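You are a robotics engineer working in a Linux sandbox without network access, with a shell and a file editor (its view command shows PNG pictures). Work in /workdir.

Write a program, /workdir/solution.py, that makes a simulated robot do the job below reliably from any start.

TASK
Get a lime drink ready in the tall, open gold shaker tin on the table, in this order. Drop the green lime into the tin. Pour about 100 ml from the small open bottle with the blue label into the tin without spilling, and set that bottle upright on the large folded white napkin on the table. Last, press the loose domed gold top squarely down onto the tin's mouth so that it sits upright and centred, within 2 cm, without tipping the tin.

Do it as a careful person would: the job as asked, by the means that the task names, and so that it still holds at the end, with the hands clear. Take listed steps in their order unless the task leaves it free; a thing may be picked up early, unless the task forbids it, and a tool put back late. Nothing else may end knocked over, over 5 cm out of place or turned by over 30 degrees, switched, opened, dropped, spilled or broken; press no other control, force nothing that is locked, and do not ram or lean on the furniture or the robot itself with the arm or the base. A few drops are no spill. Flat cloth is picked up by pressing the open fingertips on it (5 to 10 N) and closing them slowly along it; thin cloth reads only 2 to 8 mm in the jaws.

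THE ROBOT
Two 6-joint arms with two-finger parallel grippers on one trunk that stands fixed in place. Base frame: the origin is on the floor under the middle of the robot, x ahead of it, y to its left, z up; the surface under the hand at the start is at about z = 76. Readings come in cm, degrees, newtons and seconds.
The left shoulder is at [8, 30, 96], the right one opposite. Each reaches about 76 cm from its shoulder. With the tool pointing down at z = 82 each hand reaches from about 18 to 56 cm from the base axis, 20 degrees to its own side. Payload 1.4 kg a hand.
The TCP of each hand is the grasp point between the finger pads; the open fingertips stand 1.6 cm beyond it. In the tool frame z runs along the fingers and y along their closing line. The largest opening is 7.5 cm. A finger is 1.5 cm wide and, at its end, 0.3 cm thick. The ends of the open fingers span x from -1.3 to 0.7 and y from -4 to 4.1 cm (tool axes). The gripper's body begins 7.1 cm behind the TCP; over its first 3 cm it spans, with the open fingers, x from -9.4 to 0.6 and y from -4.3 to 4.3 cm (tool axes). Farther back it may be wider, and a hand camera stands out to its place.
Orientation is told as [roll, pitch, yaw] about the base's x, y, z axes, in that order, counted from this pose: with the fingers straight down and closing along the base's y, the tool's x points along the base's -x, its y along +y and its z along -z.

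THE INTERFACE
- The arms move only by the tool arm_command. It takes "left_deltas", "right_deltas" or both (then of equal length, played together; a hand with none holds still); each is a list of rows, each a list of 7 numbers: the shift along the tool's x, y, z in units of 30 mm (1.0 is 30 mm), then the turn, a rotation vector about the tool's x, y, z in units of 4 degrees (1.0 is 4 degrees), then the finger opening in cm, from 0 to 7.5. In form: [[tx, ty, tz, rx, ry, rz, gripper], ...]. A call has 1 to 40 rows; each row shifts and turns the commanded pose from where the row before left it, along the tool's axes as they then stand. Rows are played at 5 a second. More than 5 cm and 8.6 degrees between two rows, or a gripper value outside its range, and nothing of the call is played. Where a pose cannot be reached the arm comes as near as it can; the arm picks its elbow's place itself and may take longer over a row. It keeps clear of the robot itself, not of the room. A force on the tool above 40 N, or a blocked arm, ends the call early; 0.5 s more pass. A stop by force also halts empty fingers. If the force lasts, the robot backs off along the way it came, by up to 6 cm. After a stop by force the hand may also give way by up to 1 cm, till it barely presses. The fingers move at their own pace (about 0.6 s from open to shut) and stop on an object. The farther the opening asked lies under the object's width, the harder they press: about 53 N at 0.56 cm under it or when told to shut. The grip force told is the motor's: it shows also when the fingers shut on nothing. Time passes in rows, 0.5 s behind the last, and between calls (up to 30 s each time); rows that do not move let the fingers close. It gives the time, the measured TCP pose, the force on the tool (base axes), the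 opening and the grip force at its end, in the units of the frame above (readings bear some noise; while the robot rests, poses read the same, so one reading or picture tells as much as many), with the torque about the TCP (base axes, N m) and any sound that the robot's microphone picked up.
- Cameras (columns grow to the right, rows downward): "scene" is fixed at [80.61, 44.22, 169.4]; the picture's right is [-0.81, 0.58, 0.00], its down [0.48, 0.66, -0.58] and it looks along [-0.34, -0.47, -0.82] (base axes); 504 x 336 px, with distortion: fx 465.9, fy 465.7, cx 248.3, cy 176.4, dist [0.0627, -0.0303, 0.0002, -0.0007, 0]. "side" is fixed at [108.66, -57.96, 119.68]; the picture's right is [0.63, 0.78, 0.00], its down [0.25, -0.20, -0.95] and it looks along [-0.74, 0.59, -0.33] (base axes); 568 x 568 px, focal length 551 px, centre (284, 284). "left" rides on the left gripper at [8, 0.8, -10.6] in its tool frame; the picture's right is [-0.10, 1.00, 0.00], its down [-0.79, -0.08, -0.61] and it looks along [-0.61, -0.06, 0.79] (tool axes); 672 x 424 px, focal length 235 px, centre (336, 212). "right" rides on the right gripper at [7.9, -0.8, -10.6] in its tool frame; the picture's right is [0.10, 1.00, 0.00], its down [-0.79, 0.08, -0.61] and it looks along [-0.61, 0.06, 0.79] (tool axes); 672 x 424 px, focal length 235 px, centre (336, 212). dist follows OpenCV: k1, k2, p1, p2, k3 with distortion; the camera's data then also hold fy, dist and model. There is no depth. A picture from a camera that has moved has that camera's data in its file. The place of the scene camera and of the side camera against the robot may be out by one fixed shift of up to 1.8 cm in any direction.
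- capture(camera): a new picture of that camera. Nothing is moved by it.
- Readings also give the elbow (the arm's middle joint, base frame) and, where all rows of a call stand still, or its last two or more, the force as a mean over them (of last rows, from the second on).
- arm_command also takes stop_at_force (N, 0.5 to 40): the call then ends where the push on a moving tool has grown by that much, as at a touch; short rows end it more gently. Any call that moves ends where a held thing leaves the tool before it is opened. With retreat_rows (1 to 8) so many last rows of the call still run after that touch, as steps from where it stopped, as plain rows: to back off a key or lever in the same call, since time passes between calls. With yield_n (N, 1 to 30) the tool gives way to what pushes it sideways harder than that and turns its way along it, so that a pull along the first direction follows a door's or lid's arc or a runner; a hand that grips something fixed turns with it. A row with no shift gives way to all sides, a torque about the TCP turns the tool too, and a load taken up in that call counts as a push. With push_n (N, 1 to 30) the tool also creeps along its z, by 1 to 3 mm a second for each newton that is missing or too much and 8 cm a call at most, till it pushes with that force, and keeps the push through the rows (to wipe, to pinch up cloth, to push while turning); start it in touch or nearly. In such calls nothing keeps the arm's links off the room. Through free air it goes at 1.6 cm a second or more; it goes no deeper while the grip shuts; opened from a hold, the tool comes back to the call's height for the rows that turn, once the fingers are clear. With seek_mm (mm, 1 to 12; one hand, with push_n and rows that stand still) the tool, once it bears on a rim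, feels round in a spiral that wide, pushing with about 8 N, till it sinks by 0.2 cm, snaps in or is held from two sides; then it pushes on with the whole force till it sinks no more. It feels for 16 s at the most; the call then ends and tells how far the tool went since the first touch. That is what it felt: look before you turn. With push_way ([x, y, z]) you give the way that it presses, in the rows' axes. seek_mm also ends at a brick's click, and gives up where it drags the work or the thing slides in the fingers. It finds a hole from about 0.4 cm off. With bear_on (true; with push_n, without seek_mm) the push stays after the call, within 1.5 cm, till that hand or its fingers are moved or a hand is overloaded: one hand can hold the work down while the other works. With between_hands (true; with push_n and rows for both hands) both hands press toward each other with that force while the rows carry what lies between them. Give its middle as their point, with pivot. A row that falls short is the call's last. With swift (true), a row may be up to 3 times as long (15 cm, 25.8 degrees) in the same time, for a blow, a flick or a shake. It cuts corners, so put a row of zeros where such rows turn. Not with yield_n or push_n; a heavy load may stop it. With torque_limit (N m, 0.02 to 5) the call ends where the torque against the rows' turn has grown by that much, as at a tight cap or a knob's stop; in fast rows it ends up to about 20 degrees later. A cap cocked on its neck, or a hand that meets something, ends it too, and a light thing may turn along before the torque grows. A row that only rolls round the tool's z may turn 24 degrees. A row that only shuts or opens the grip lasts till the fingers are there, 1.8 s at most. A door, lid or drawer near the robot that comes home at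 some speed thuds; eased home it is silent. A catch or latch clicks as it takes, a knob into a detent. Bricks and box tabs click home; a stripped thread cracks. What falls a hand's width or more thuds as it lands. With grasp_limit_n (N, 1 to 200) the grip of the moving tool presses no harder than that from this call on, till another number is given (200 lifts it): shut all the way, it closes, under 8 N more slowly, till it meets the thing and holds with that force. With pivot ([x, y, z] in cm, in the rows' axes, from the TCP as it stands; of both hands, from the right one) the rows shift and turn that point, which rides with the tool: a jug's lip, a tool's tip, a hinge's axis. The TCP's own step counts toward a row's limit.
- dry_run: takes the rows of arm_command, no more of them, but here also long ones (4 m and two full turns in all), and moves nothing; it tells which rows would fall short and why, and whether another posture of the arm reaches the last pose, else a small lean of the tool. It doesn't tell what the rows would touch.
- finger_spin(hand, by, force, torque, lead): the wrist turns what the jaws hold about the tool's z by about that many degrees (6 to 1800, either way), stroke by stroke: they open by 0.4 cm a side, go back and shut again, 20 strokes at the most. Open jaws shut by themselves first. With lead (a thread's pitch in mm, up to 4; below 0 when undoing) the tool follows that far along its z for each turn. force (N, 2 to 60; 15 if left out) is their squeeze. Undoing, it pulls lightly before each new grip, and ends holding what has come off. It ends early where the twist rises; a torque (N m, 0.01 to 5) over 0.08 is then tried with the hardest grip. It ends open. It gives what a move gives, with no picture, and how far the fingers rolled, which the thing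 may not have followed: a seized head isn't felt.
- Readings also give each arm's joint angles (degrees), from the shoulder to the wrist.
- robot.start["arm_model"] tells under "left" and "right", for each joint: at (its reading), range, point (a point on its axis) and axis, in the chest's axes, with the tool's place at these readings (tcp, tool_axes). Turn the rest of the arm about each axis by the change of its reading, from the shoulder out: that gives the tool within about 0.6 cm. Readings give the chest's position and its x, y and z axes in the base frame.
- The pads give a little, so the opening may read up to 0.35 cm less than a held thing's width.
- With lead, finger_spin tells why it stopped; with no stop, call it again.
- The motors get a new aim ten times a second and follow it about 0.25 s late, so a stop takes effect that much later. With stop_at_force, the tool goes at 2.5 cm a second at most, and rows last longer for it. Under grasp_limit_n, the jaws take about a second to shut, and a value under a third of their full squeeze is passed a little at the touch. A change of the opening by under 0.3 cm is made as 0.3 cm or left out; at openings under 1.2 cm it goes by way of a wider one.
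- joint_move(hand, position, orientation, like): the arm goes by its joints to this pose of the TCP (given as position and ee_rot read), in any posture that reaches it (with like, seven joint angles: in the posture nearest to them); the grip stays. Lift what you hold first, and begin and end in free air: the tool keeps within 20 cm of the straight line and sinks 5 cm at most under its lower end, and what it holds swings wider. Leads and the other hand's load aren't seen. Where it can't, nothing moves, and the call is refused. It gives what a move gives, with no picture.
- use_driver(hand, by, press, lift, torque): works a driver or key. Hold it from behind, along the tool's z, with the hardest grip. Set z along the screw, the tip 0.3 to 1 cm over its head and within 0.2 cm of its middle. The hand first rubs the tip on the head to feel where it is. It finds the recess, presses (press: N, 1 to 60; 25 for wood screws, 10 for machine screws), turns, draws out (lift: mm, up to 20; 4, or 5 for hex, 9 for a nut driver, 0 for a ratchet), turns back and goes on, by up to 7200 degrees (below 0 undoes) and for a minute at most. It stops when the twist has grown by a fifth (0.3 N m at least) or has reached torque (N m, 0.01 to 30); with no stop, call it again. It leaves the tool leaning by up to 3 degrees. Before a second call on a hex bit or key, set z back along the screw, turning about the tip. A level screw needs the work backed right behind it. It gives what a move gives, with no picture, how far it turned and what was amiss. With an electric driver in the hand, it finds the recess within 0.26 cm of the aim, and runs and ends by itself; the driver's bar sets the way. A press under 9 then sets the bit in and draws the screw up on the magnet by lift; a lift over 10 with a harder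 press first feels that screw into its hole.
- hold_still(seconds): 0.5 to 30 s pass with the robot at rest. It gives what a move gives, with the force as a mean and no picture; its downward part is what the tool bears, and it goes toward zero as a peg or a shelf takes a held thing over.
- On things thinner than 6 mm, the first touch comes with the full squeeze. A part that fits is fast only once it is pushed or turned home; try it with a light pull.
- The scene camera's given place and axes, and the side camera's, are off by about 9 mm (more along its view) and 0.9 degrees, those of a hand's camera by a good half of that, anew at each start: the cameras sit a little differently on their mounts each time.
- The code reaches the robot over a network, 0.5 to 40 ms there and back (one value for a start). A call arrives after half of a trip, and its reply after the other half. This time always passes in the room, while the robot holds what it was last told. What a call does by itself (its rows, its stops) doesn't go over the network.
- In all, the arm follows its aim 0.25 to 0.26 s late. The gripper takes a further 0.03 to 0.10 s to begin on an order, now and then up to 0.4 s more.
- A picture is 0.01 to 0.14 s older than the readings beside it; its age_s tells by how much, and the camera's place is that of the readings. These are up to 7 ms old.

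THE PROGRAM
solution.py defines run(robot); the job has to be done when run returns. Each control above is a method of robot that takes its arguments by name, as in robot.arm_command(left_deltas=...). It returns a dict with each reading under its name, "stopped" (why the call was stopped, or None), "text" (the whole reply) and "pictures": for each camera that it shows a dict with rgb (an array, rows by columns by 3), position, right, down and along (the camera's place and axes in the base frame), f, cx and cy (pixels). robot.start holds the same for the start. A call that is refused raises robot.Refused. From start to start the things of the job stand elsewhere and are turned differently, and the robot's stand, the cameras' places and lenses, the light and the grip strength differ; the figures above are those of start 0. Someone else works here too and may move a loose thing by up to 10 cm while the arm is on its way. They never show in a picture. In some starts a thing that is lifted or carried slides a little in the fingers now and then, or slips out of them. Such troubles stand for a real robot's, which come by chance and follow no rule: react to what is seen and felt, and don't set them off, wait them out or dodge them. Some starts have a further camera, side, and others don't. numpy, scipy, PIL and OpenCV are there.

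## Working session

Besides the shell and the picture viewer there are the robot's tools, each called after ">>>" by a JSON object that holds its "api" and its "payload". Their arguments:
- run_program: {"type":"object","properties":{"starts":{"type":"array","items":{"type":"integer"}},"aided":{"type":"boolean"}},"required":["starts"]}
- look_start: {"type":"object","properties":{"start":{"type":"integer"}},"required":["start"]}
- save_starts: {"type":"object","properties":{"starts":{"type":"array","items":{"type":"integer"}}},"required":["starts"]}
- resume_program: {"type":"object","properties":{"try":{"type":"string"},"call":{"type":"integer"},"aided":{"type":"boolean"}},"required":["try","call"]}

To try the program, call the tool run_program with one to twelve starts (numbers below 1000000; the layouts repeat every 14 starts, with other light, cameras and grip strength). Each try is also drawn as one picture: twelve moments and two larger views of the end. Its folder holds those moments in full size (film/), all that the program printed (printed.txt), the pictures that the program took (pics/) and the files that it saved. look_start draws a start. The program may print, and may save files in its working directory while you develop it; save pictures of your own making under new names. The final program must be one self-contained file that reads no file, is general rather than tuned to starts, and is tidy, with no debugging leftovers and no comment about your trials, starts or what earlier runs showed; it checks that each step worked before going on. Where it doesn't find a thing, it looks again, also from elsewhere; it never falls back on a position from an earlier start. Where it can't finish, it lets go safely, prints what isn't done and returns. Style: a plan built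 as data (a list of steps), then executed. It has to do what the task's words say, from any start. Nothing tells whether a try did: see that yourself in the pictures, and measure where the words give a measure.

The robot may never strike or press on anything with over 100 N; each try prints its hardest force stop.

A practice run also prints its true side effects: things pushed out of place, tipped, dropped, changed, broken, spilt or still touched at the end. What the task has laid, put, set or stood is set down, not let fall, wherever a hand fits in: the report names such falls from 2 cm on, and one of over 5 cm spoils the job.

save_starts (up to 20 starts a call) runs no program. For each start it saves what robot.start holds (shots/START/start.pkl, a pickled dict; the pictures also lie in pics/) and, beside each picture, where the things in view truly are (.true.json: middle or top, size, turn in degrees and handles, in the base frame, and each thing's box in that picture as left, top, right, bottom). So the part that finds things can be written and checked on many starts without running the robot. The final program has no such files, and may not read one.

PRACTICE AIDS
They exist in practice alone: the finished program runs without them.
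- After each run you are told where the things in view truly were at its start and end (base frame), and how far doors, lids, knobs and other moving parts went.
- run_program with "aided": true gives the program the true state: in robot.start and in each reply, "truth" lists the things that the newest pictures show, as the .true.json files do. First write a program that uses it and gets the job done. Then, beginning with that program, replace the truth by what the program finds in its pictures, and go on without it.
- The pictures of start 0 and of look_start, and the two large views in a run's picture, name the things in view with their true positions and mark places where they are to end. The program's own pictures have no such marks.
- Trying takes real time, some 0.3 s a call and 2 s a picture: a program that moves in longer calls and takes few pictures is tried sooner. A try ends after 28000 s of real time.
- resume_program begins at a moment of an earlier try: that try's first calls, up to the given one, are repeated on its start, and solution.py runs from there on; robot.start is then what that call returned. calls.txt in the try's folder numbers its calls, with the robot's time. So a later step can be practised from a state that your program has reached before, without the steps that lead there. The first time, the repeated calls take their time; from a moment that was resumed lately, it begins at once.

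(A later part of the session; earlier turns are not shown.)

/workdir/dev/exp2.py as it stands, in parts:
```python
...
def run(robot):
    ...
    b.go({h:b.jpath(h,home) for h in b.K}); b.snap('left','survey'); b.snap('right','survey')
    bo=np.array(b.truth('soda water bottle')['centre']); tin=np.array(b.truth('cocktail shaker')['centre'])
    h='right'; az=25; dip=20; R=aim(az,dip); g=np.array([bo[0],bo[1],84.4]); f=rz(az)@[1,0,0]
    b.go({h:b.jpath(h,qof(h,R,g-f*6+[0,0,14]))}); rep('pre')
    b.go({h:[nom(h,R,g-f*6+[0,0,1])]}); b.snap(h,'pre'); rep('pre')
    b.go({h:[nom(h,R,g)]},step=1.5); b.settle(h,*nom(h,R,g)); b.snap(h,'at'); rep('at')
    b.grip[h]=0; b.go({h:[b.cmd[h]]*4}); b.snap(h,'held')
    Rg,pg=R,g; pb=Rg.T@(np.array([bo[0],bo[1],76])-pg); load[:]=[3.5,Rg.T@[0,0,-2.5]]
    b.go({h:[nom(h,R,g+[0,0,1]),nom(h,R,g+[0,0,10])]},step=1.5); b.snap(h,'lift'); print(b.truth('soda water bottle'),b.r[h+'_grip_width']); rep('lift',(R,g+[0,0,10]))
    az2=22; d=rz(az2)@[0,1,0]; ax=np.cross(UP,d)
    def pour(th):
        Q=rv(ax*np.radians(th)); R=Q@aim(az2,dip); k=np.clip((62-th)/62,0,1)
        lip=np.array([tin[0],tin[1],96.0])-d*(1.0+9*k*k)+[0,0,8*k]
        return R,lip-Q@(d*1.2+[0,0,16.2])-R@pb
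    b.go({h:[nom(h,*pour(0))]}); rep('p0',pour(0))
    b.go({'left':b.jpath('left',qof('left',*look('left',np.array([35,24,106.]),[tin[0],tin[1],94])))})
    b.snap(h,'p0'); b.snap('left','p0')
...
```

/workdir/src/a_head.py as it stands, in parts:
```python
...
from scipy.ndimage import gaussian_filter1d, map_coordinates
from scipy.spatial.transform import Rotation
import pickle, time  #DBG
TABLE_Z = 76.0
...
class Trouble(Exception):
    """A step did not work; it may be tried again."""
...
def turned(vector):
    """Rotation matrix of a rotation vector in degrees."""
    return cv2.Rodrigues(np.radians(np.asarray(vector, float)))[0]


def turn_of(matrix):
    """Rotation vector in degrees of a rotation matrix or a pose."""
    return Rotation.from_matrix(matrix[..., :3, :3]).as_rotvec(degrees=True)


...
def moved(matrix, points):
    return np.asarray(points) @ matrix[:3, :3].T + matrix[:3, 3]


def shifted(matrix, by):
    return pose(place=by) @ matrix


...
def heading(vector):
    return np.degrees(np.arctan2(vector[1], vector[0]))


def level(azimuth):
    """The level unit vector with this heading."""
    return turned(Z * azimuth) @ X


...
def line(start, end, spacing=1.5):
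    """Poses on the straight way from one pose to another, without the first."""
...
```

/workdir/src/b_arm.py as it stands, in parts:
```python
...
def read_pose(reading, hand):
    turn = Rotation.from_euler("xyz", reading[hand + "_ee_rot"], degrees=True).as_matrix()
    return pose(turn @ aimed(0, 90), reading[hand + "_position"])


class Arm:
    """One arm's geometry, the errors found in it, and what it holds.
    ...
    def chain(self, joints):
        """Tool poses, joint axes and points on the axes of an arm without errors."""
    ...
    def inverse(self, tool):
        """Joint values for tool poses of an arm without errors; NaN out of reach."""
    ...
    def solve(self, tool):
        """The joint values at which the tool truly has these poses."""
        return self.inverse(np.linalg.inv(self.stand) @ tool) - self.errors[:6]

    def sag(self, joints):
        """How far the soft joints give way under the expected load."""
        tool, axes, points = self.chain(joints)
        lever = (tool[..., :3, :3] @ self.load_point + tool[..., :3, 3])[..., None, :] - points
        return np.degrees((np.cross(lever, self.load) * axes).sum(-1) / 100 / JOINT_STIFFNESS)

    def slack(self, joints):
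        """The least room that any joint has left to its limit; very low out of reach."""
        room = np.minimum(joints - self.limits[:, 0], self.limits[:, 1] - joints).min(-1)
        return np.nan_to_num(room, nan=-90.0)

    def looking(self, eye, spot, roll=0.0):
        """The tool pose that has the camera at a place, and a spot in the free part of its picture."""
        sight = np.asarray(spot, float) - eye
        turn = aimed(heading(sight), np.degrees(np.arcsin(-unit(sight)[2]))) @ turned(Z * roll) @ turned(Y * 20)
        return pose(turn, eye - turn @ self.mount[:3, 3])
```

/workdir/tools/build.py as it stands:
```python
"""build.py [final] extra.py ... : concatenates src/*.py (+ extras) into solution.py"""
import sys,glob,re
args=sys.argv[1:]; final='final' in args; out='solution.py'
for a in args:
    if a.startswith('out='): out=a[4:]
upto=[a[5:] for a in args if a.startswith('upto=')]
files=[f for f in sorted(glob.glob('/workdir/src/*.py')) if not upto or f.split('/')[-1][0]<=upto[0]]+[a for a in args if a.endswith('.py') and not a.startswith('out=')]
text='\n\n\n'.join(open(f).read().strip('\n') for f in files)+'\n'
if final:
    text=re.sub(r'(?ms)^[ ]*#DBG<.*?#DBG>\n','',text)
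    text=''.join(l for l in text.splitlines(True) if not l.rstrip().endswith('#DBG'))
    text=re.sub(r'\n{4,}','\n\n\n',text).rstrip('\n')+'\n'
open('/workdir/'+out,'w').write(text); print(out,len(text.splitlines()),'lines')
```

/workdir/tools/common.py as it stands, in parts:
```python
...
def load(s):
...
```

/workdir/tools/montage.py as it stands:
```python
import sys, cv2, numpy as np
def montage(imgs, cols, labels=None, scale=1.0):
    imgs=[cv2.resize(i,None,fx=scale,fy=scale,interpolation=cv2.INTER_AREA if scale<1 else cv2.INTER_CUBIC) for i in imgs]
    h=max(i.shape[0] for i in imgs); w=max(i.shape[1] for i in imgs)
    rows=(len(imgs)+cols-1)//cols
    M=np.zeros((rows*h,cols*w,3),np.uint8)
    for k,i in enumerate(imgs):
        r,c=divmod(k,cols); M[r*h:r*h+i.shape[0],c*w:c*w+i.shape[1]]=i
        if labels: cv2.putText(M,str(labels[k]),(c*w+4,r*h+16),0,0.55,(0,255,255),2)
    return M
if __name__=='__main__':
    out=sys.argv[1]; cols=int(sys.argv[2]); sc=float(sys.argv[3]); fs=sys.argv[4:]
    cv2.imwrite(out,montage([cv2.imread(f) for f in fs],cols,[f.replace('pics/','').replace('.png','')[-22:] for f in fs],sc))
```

View /workdir/out/m1.png

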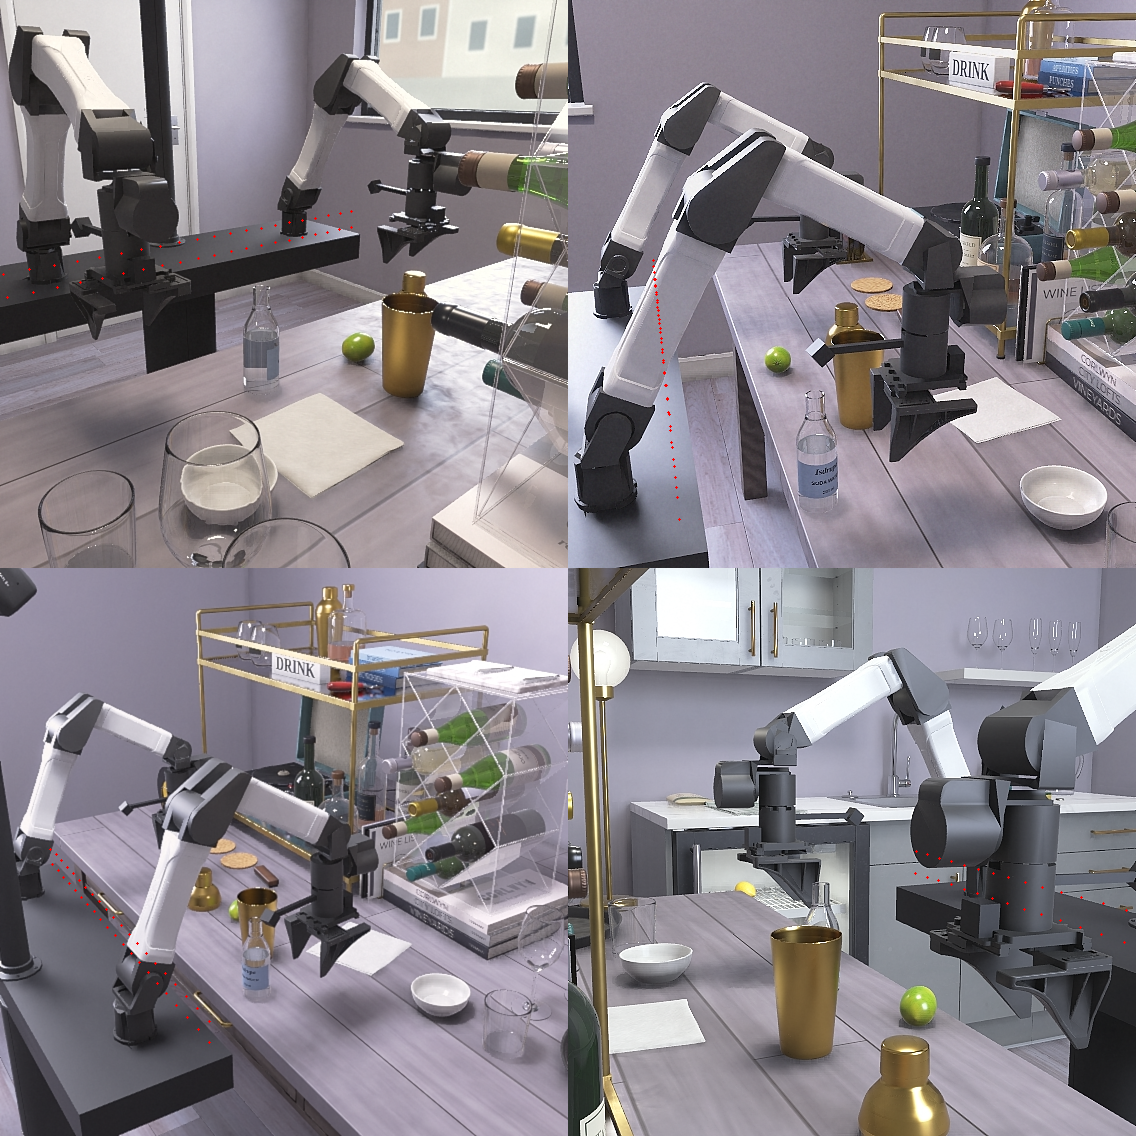

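```bash
cd /workdir && cat > src/c_things.py <<'E'
# ---------------------------------------------------------------------------------------------- the things

def lathed(*profile):
    """Points on the rings (radius, height) of a turned body."""
    around = np.exp(2j * np.pi * np.arange(48) / 48)
    return np.vstack([np.c_[r * around.real, r * around.imag, np.full(48, z)] for r, z in profile])


@dataclass(frozen=True, eq=False)
class Shape:
    """A kind of thing, standing on the origin."""
    parts: tuple            # clouds of points whose convex hulls make it up
    drums: tuple            # (radius, height) of upright cylinders that enclose it
    turns: bool = False     # whether it shows how it is turned about its axis

    @property
    def height(self):
        return max(part[:, 2].max() for part in self.parts)


BALL = lathed(*[(np.sin(a), 1 - np.cos(a)) for a in np.linspace(0.05, np.pi - 0.05, 17)])
SHAPES = {
    "tin": Shape((lathed((2.95, 0), (3.06, 0.15), (3.08, 0.8), (4.17, 14.1), (4.13, 14.2)),),
                 ((4.2, 14.2),)),
    "top": Shape((lathed((4.0, 0), (4.0, 0.9)),
                  lathed((4.24, 0.9), (4.26, 1.1), (4.08, 2.2), (3.76, 3.25), (3.15, 4.35), (2.5, 5.15), (2.0, 5.7)),
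                  lathed((2.25, 5.7), (2.25, 8.65), (2.05, 9.0), (1.2, 9.26), (0.1, 9.33))),
                 ((4.3, 3.3), (3.5, 5.0), (2.3, 9.3))),
    "lime": Shape((BALL * [2.9, 2.4, 2.3],), ((2.9, 4.6),), turns=True),
    "bottle": Shape((lathed((2.5, 0), (2.7, 0.3), (2.7, 9.5), (2.5, 10.5), (1.35, 12.9)),
                     lathed((1.25, 12.9), (1.25, 16.2))),
                    ((2.7, 11.5), (1.6, 16.2))),
    "napkin": Shape((np.array(list(itertools.product((-8.2, 8.2), (-8.2, 8.2), (0, 0.4)))),), (), turns=True),
}


@dataclass(eq=False)
class Thing:
    """A thing for as long as it stays in one place: in the base frame, or in the tool frame of its holder."""
    kind: str
    place: np.ndarray
    holder: Arm = None

    def pose(self):
        return self.holder.tool() @ self.place if self.holder else self.place


def gripper_balls(opening):
    """Balls (x, y, z, radius) in the tool frame that fill the hand and its camera."""
    finger = [(-0.2, 0.2, 0.8, 0.9), (-0.8, 0.6, -1.3, 1.4), (-1.3, 1.1, -3.8, 1.8), (-4.0, 1.1, -4.4, 1.8),
              (-1.0, 1.3, -6.2, 1.8), (-4.4, 1.3, -6.2, 1.8), (-7.8, 1.3, -6.1, 1.8)]
    fingers = [(x, side * (opening / 2 + y), z, r) for side in (-1, 1) for x, y, z, r in finger]
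    plate = [(x, y, -8.4, 1.8) for x in (-1.0, -4.4, -7.8) for y in (-2.7, 0, 2.7)]
    motors = [(-4.4, 0, z, 3.2) for z in (-11, -14, -17)]
    camera = [(1.0, 0, -13.0, 1.5), (4.5, 0, -12.5, 1.6), (8.8, 0, -11.7, 2.1)]
    return np.array(fingers + plate + motors + camera)


def arm_balls(arm, joints, opening=None):
    """Middles and radii of balls that fill an arm from its elbow on, with what it holds."""
    balls = gripper_balls(arm.opening if opening is None else opening)
    if arm.held:
        fill = [(0, 0, z, r) for r, height in SHAPES[arm.held.kind].drums
                for z in np.linspace(min(r, height / 2), max(height - r, height / 2), 4)]
        balls = np.vstack([balls, np.c_[moved(arm.held.place, np.array(fill)[:, :3]), np.array(fill)[:, 3]]])
    tool, axes, points = arm.chain(joints + arm.errors[:6])
    hand = balls[:, :3] @ np.swapaxes(tool[..., :3, :3], -1, -2) + tool[..., None, :3, 3]
    elbow, pitch, yaw = (points[..., k, :] for k in (2, 3, 4))
    links = [elbow + (pitch - elbow) * k for k in np.linspace(0, 1, 6)]
    links += [yaw + axes[..., 4, :] * 6.5, (pitch + yaw) / 2 + axes[..., 4, :] * 5]
    middles = np.concatenate([hand, np.stack(links, -2)], -2)
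    return moved(arm.stand, middles), np.r_[balls[:, 3], np.full(len(links), 4.0)]
E
cat > src/f_motion.py <<'E'
# ---------------------------------------------------------------------------------------------- moving

BENCH_FRONT, BENCH_TOP = 15.0, 90.0         # the beam that the arms stand on
JOINT_FRICTION = np.array([0.0, 0.0, 0.0, 0.0, 0.0, 0.0])


def joint_line(start, end):
    return np.linspace(start, end, int(np.abs(end - start).max() / 3) + 2)


class Rig:
    """Moves the arms along paths of joint values, clear of the things that are known."""

    def __init__(self, robot):
        self.robot = robot
        self.arms = {hand: Arm(hand, robot.start) for hand in ("left", "right")}
        self.things = {}
        self.note(robot.start)

    def note(self, reading):
        self.reading = reading
        for hand, arm in self.arms.items():
            arm.joints = arm.inverse(read_pose(reading, hand))
            arm.opening = reading[hand + "_grip_width"]

    def other(self, arm):
        return self.arms["left" if arm.hand == "right" else "right"]

    def clearance(self, arm, joints, opening=None, ignore=()):
        """The least gap between an arm and its surroundings, for each set of joint values."""
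        middles, radii = arm_balls(arm, joints, opening)
        gaps = [np.maximum(middles[..., 0] - BENCH_FRONT, middles[..., 2] - BENCH_TOP)]
        if "table" not in ignore:
            gaps.append(middles[..., 2] - TABLE_Z)
        for kind, thing in self.things.items():
            if kind not in ignore and not thing.holder:
                offset = middles - thing.place[:3, 3]
                for radius, height in SHAPES[kind].drums:
                    beside, above = np.hypot(offset[..., 0], offset[..., 1]) - radius, offset[..., 2] - height
                    gaps.append(np.hypot(beside.clip(0), above.clip(0)) + np.maximum(beside, above).clip(None, 0))
        if "arm" not in ignore:
            other_middles, other_radii = arm_balls(self.other(arm), self.other(arm).joints)
            apart = cdist(middles.reshape(-1, 3), other_middles) - other_radii - 1.5
            gaps.append(apart.min(-1).reshape(middles.shape[:-1]))
        return np.nan_to_num((np.min(gaps, 0) - radii).min(-1), nan=-99.0)

    def rows(self, arm, path, pace):
        """Rows that lead an arm along a path, softly at both ends; pace is the longest row in cm."""
        path = np.vstack([arm.target, path])
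        tools = arm.chain(path)[0]
        turns = np.linalg.norm(turn_of(np.swapaxes(tools[:-1, :3, :3], 1, 2) @ tools[1:, :3, :3]), axis=1)
        shifts = np.linalg.norm(np.diff(tools[:, :3, 3], axis=0), axis=1)
        way = np.r_[0, np.cumsum(np.maximum(shifts, turns / 1.8) + 1e-6)]
        time = np.linspace(0, 1, int(1.5 * way[-1] / pace) + 3)[1:]
        share = time ** 2 * (3 - 2 * time)
        targets = np.stack([np.interp(share * way[-1], way, column) for column in path.T], 1)
        lag = arm.inverse(arm.command) - (arm.target + arm.trim - arm.sag(arm.target))
        rows = []
        for command in arm.chain(targets + arm.trim - arm.sag(targets) + np.outer(1 - share, lag))[0]:
            step = np.linalg.inv(arm.command) @ command
            count = int(max(np.linalg.norm(step[:3, 3]) / 4.8, np.linalg.norm(turn_of(step)) / 8.4)) + 1
            part = turn_of(step) / count
            rows += [[*(turned(-k * part) @ step[:3, 3] / count / 3), *(part / 4), arm.grip] for k in range(count)]
            arm.command = command
        arm.target = path[-1]
        return rows

    def send(self, arm, rows, **options):
        for first in range(0, len(rows), 40):
            deltas = {arm.hand + "_deltas": np.array(rows[first:first + 40]).tolist()}
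            self.note(self.robot.arm_command(**deltas, **options))
            if self.reading["stopped"]:
                arm.target, arm.trim = arm.joints, np.zeros(6)
                arm.command = arm.chain(arm.joints - arm.sag(arm.joints))[0]
                raise Trouble(self.reading["stopped"])

    def follow(self, arm, path, pace=4.0):
        """Go along a path of joint values and come to rest."""
        if arm.slack(np.asarray(path)).min() < -1:
            raise Trouble(f"the {arm.hand} arm cannot reach that far")
        self.send(arm, self.rows(arm, path, pace) + [[0] * 6 + [arm.grip]])

    def glide(self, arm, goal, pace=1.5):
        """Go straight to a pose."""
        self.follow(arm, arm.solve(line(arm.tool(arm.target), goal)), pace)

    def settle(self, arm, within=0.15):
        """Work off what friction and sag have left of the way to the target."""
        for _ in range(4):
            miss = np.linalg.inv(arm.tool()) @ arm.tool(arm.target)
            if np.linalg.norm(miss[:3, 3]) < within and np.linalg.norm(turn_of(miss)) < 5 * within:
                break
            arm.trim = arm.trim + 0.8 * (arm.target - arm.joints)
            self.follow(arm, [arm.target])

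    def set_grip(self, arm, opening, force=200):
        arm.grip = opening
        self.send(arm, [[0] * 6 + [opening]] * 6, grasp_limit_n=force)

    def route(self, arm, goal, upright=False):
        """A clear path to joint values; with upright, one on which the tool only turns about the vertical."""
        def leg(start, end):
            return arm.solve(line(arm.tool(start), arm.tool(end))) if upright else joint_line(start, end)

        def raised(joints, height):
            return arm.solve(shifted(arm.tool(joints), Z * height))

        ends = self.clearance(arm, np.array([arm.target, goal]))
        heights = sorted(itertools.product((0, 4, 8, 14), repeat=2), key=sum)
        for middle in ([], [arm.home])[:1 if upright else 2]:
            for up, down in heights:
                stops = np.array([arm.target, raised(arm.target, up), *middle, raised(goal, down), goal])
                if arm.slack(stops[1:-1]).min() < min(1, arm.slack(stops[[0, -1]]).min() - 0.01):
                    continue
                path = np.vstack([leg(*pair) for pair in zip(stops, stops[1:])])
                if arm.slack(path).min() < -1:
                    continue
                tips = arm.tool(path)[:, :3, 3]
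                wanted = np.minimum.reduce([np.full(len(path), 4.0)] + [
                    gap - 0.3 + 0.15 * np.linalg.norm(tips - tip, axis=1) for gap, tip in zip(ends, tips[[0, -1]])])
                if (self.clearance(arm, path) >= wanted).all():
                    return path
        return None

    def travel(self, arm, goal, upright=False, pace=4.0):
        path = self.route(arm, goal, upright)
        if path is None:
            raise Trouble(f"there is no clear way for the {arm.hand} arm")
        arm.trim = np.zeros(6)
        self.follow(arm, path, pace)
E
sed -i 's/^from scipy.spatial.transform import Rotation/from scipy.spatial.distance import cdist\nfrom scipy.spatial.transform import Rotation/' src/a_head.py
cat > dev/dbg.py <<'E'
NAME={'tin':'cocktail shaker','top':'shaker top','lime':'lime','napkin':'folded napkin','bottle':'soda water bottle'}
np.set_printoptions(precision=2, suppress=True, linewidth=170)
def true_things(truth):
    o={}
    for k,nm in NAME.items():
        for t in truth:
            if t['name']==nm: o[k]=Thing(k,pose(turned(Z*t['yaw']),[*t['centre'][:2],76.]))
    return o
E
cat > dev/exp4.py <<'E'
def run(robot):
    rig=Rig(robot); rig.things=true_things(robot.start['truth']); log=[]; moves=[]
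    def snap(arm,tag):
        c=robot.capture(camera=arm.hand); p=dict(c['pictures'][arm.hand])
        log.append(dict(hand=arm.hand,tag=tag,pic=p,truth=c.get('truth'),joints={h:a.joints for h,a in rig.arms.items()},opening={h:a.opening for h,a in rig.arms.items()}))
    def go(arm,q):
        path=rig.route(arm,q)
        if path is None: print('no route'); return False
        rig.follow(arm,path); moves.append((arm.hand,path,arm.joints)); return True
    for arm in rig.arms.values():
        rig.glide(arm,shifted(arm.tool(),Z*11.5),4); rig.follow(arm,joint_line(arm.target,arm.home)); snap(arm,'home')
    for arm in rig.arms.values():
        m=np.array([1,-arm.inward,1])*[1,-1,1]
        for eye,spot,roll in [((30,-38,110),(58,-8,78),30),((24,-16,108),(62,-12,78),-30)]:
            s=np.array([1,arm.inward,1])
            q=arm.solve(arm.looking(np.array(eye)*s,np.array(spot)*s,roll*arm.inward))
            if go(arm,q): snap(arm,'survey')
        # closer looks
        for kind in (('lime','top','tin') if arm.hand=='left' else ('bottle','bottle','bottle','napkin')):
            spot=rig.things[kind].place[:3,3]+Z*SHAPES[kind].height/2; base=heading(spot-arm.foot); cands=[]
            for az in range(-70,71,10):
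                for el,dist in (((15,20),(25,20),(35,22),(50,24)) if kind=='bottle' else ((35,25),(50,22),(65,22),(40,32))):
                    eye=spot-dist*(level(base+az)*np.cos(np.radians(el))-Z*np.sin(np.radians(el)))
                    cands.append(arm.solve(arm.looking(eye,spot)))
            cands=np.array(cands); ok=np.flatnonzero((arm.slack(cands)>4)&(rig.clearance(arm,cands)>4.5))
            rng=np.random.default_rng(len(log)+int(spot[0]*10)); print(kind,len(ok))
            for k in rng.permutation(ok)[:3]:
                if go(arm,cands[k]): snap(arm,kind); break
        go(arm,arm.home)
    pickle.dump(dict(start=dict(robot.start),log=log,moves=moves),open('log.pkl','wb'))
E
python3 tools/build.py dev/dbg.py dev/exp4.py
```

```text
solution.py 478 lines
```

>>> {"api": "run_program", "payload": {"starts": [20,21], "aided": true}}

```text
start 20: the program ran to its end; ended at 36 s after 22 calls; force stops 0; side effects: none; picture: runs/007_start20/film.png
truly, at the start (base frame, cm): lime middle [43.6, 9.6, 78.3], turned 62.0 degrees; cocktail shaker middle [45.1, -11.6, 83.1], turned 1.0 degrees; soda water bottle middle [55.7, -10.6, 84.1], turned -56.0 degrees; folded napkin middle [76.6, -17.2, 76.3], turned 11.0 degrees; shaker top middle [56.3, 19.4, 80.6], turned 120.0 degrees; dip dish middle [72.0, -41.0, 78.0], turned -90.0 degrees; record brush middle [74.0, 25.0, 77.1], turned -98.0 degrees; coaster middle [74.0, 39.0, 76.3], turned -80.0 degrees; coaster middle [74.0, 51.0, 76.3], turned -90.0 degrees; tumbler middle [73.0, -56.0, 80.6], turned -90.0 degrees
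truly, at the end (base frame, cm): lime middle [43.6, 9.6, 78.3], turned 62.0 degrees; cocktail shaker middle [45.1, -11.6, 83.1], turned 1.0 degrees; soda water bottle middle [55.7, -10.6, 84.1], turned -56.0 degrees; folded napkin middle [76.6, -17.2, 76.3], turned 11.0 degrees; shaker top middle [56.3, 19.4, 80.6], turned 120.0 degrees
truly, parts that move: middle table drawer slides from 0 (shut) to 330 (open) mm: 0 at the start, 0 to 0 on the way, 0 at the end; left table drawer slides from 0 (shut) to 330 (open) mm: 0 at the start, 0 to 0 on the way, 0 at the end; power and volume knob turns from 0 (shut) to 240 (open) degrees: 0 at the start, 0 to 0 on the way, 0 at the end
lime 58
top 28
tin 5
bottle 0
bottle 0
bottle 0
napkin 0

start 21: the program ran to its end; ended at 38 s after 24 calls; force stops 0; side effects: none; picture: runs/007_start21/film.png
truly, at the start (base frame, cm): lime middle [50.9, 13.1, 78.3], turned -98.0 degrees; cocktail shaker middle [44.9, 0.5, 83.1], turned -84.0 degrees; soda water bottle middle [51.2, -24.8, 84.1], turned 70.0 degrees; folded napkin middle [70.4, -10.9, 76.3], turned 62.0 degrees; shaker top middle [65.3, 8.6, 80.6], turned -88.0 degrees; dip dish middle [67.0, -36.0, 78.0], turned -90.0 degrees; record brush middle [69.0, 30.0, 77.1], turned -98.0 degrees; coaster middle [69.0, 44.0, 76.3], turned -80.0 degrees; tumbler middle [68.0, -51.0, 80.6], turned -90.0 degrees; coaster middle [69.0, 56.0, 76.3], turned -90.0 degrees; wine glass middle [81.0, -46.0, 86.2], turned -90.0 degrees; foil capsule middle [81.9, -17.9, 97.9], turned 90.0 degrees
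truly, at the end (base frame, cm): lime middle [50.9, 13.1, 78.3], turned -98.0 degrees; cocktail shaker middle [44.9, 0.5, 83.1], turned -84.0 degrees; soda water bottle middle [51.2, -24.8, 84.1], turned 70.0 degrees; folded napkin middle [70.4, -10.9, 76.3], turned 62.0 degrees; shaker top middle [65.3, 8.6, 80.6], turned -88.0 degrees
lime 28
top 13
tin 9
bottle 0
bottle 0
bottle 0
napkin 5
```

```bash
cd /workdir && cat > dev/off.py <<'E'
import sys,glob,pickle; sys.path[:0]=['/workdir/tools','/workdir/dev']
from montage import montage
for f in sorted(glob.glob('/workdir/src/*.py'))+['/workdir/dev/dbg.py']:
    exec(compile(open(f).read(),f,'exec'))
class Fake:
    def __init__(s,start): s.start=start
E
cat > dev/t9.py <<'E'
exec(open('/workdir/dev/off.py').read())
D=pickle.load(open('runs/007_start21/log.pkl','rb'))
rig=Rig(Fake(D['start'])); rig.things=true_things(D['start']['truth']); arm=rig.arms['right']; rig.arms['left'].joints=rig.arms['left'].home
print(arm.limits.T, arm.rated_mount)
kind='bottle';spot=rig.things[kind].place[:3,3]+Z*SHAPES[kind].height/2; base=heading(spot-arm.foot)
for az in (0,30):
  for el,dist in ((15,20),(25,20),(35,22),(50,24),(40,30)):
    eye=spot-dist*(level(base+az)*np.cos(np.radians(el))-Z*np.sin(np.radians(el)))
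    T=arm.looking(eye,spot); q=arm.solve(T); print(az,el,eye,T[:3,3],q,arm.slack(q),rig.clearance(arm,q))
for h,path,q in D['moves']:
    d=path[-1]-path[-4]; print(h,np.sign(d).astype(int),(q-path[-1])*np.sign(d))
cv2.imwrite('out/m1.png',montage([l['pic']['rgb'][:,:,::-1] for l in D['log']],3,[l['hand']+l['tag'] for l in D['log']],0.7))
E
python3 dev/t9.py
```

```text
[[-100.    -88.     23.74  -88.    -88.   -118.  ]
 [ 100.    118.    175.     88.     88.    118.  ]] [[  0.1   -0.79  -0.61   7.94]
 [  1.     0.08   0.06  -0.81]
 [ -0.    -0.61   0.79 -10.63]
 [  0.     0.     0.     1.  ]]
0 15 [ 32.01 -27.01  89.28] [ 45.09 -24.69  89.69] [  8.2    0.66 140.54 -16.18  -1.33   0.93] 34.463719335870564 3.037520816117554
0 25 [ 33.19 -26.88  92.55] [ 46.14 -24.57  90.65] [  8.02   4.89 126.14   3.97  -1.02   1.02] 48.85511088912166 2.819616348975755
0 35 [ 33.3  -26.86  96.72] [ 45.72 -24.62  92.57] [  7.93   8.32 112.42  24.27  -0.77   1.11] 62.582402155761415 3.2379540590967726
0 50 [ 35.87 -26.57 102.49] [ 46.8  -24.5   95.22] [ 7.74 22.08 84.38 53.54 -0.4   1.09] 34.45645833377953 3.2116710704274847
0 40 [ 28.37 -27.43 103.38] [ 40.39 -25.24  98.15] [  8.1   -1.4  108.    43.41  -0.76   1.32] 44.59318305237238 9.6533347566959
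30 15 [ 35.69 -36.31  89.28] [ 45.85 -27.76  89.69] [ -7.99   6.86 131.17  -3.53  35.09 -29.46] 43.83179342167409 3.0375208161198533
30 25 [ 36.64 -35.6   92.55] [ 46.71 -27.13  90.65] [ -3.81   9.82 118.83  14.06  27.27 -31.03] 56.170212215673246 2.819616348978898
30 35 [ 36.73 -35.54  96.72] [ 46.37 -27.38  92.57] [ -1.43  12.51 106.41  32.19  20.68 -32.62] 55.80889920122974 3.23795405909905
30 50 [ 38.81 -33.99 102.49] [ 47.24 -26.73  95.22] [  3.39  23.95  81.46  57.65  10.79 -31.58] 30.35186210437014 3.211671070428324
30 40 [ 32.74 -38.49 103.38] [ 42.05 -30.58  98.15] [ -5.7    5.44 100.01  51.42  19.65 -38.21] 36.58270294918101 9.653334756697065
left [ 1  1 -1 -1 -1  1] [-0.33 -0.93 -1.05  0.03 -0.52 -0.33]
left [-1 -1  1 -1  1 -1] [-0.   -0.44 -0.22 -0.29 -0.22 -0.14]
left [ 1  1  1 -1 -1  1] [-0.46 -0.49 -0.25 -0.21 -0.56 -0.26]
left [-1  1 -1  1 -1  1] [ 0.18 -0.08  0.99  0.25 -0.36 -0.45]
left [-1 -1  1  1 -1  1] [-0.21 -0.82 -0.17 -0.35 -0.15 -0.16]
left [-1 -1  1  1  1 -1] [-0.19 -0.86 -0.87  0.02 -0.43 -0.48]
right [-1  1 -1 -1  1 -1] [-0.13 -0.71 -0.96  0.03 -0.49 -0.09]
right [ 1 -1  1 -1 -1  1] [-0.33 -0.49 -0.32 -0.24 -0.57 -0.29]
right [-1  1 -1 -1  1  1] [-0.35 -0.77 -0.39 -0.36 -0.4  -0.19]
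right [-1 -1  1  1  1 -1] [-0.22 -0.47 -0.33 -0.23 -0.44 -0.51]
```

View /workdir/out/m1.png

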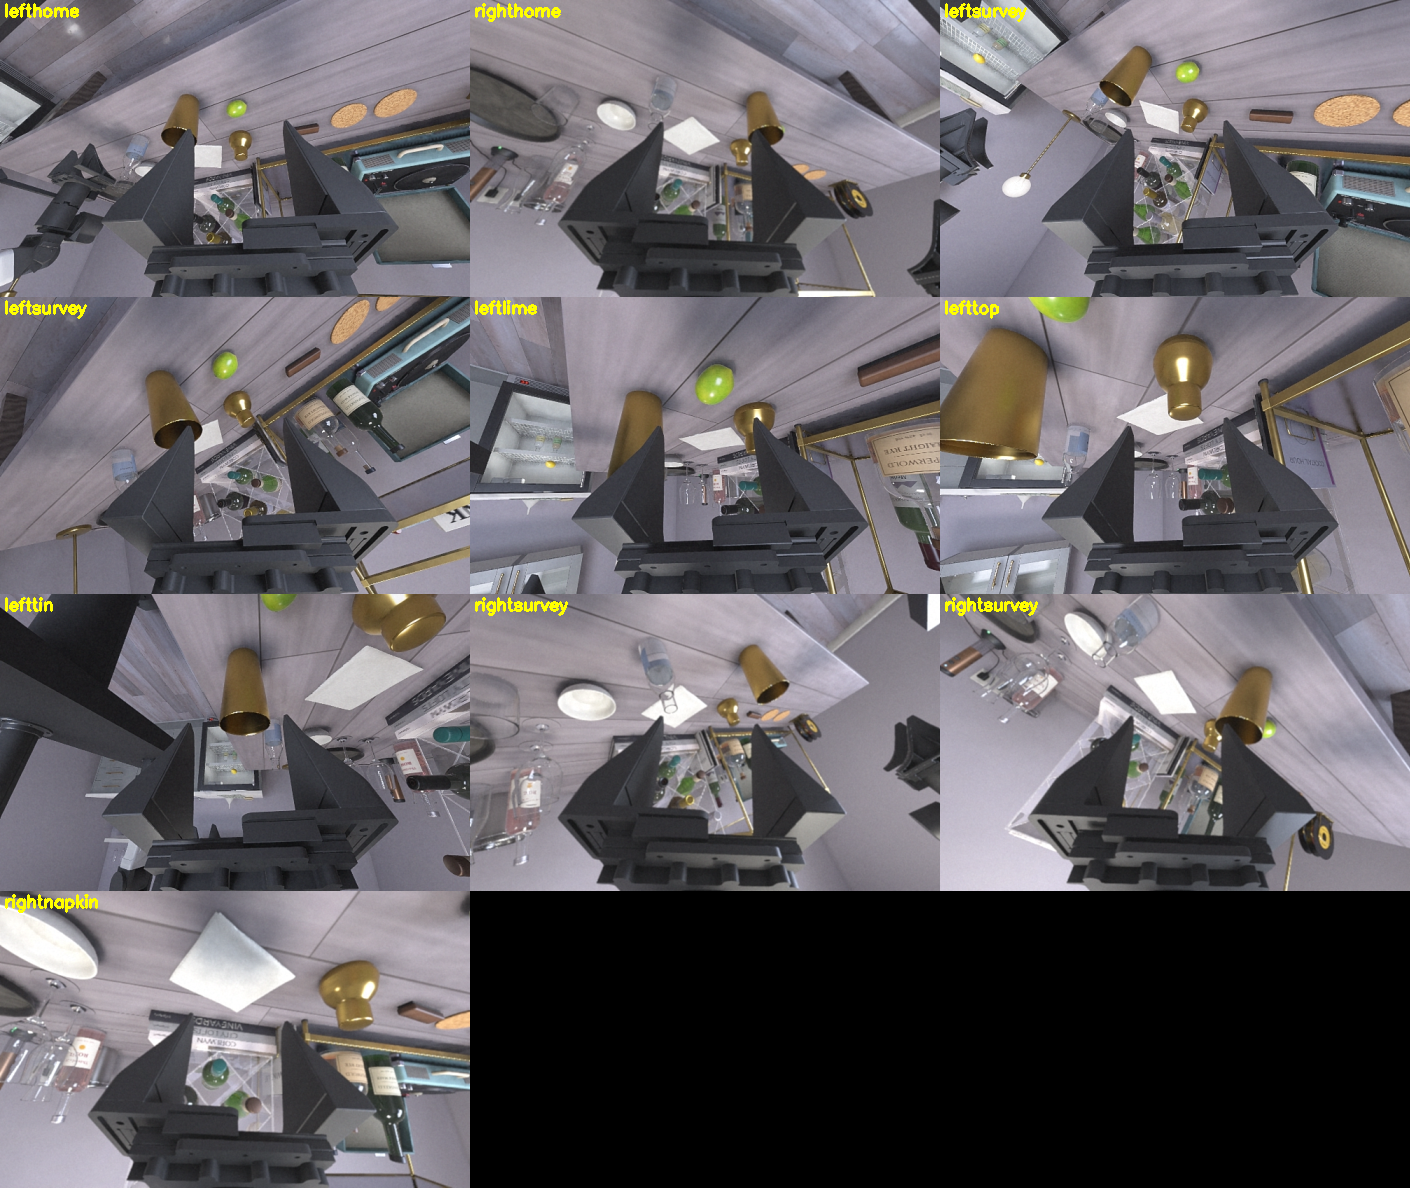

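```bash
cd /workdir && sed -i 's/((15,20),(25,20),(35,22),(50,24)) if kind/((15,24),(25,25),(35,27),(50,28)) if kind/; s/; print(kind,len(ok))//' dev/exp4.py && python3 tools/build.py dev/dbg.py dev/exp4.py
```

```text
solution.py 478 lines
```

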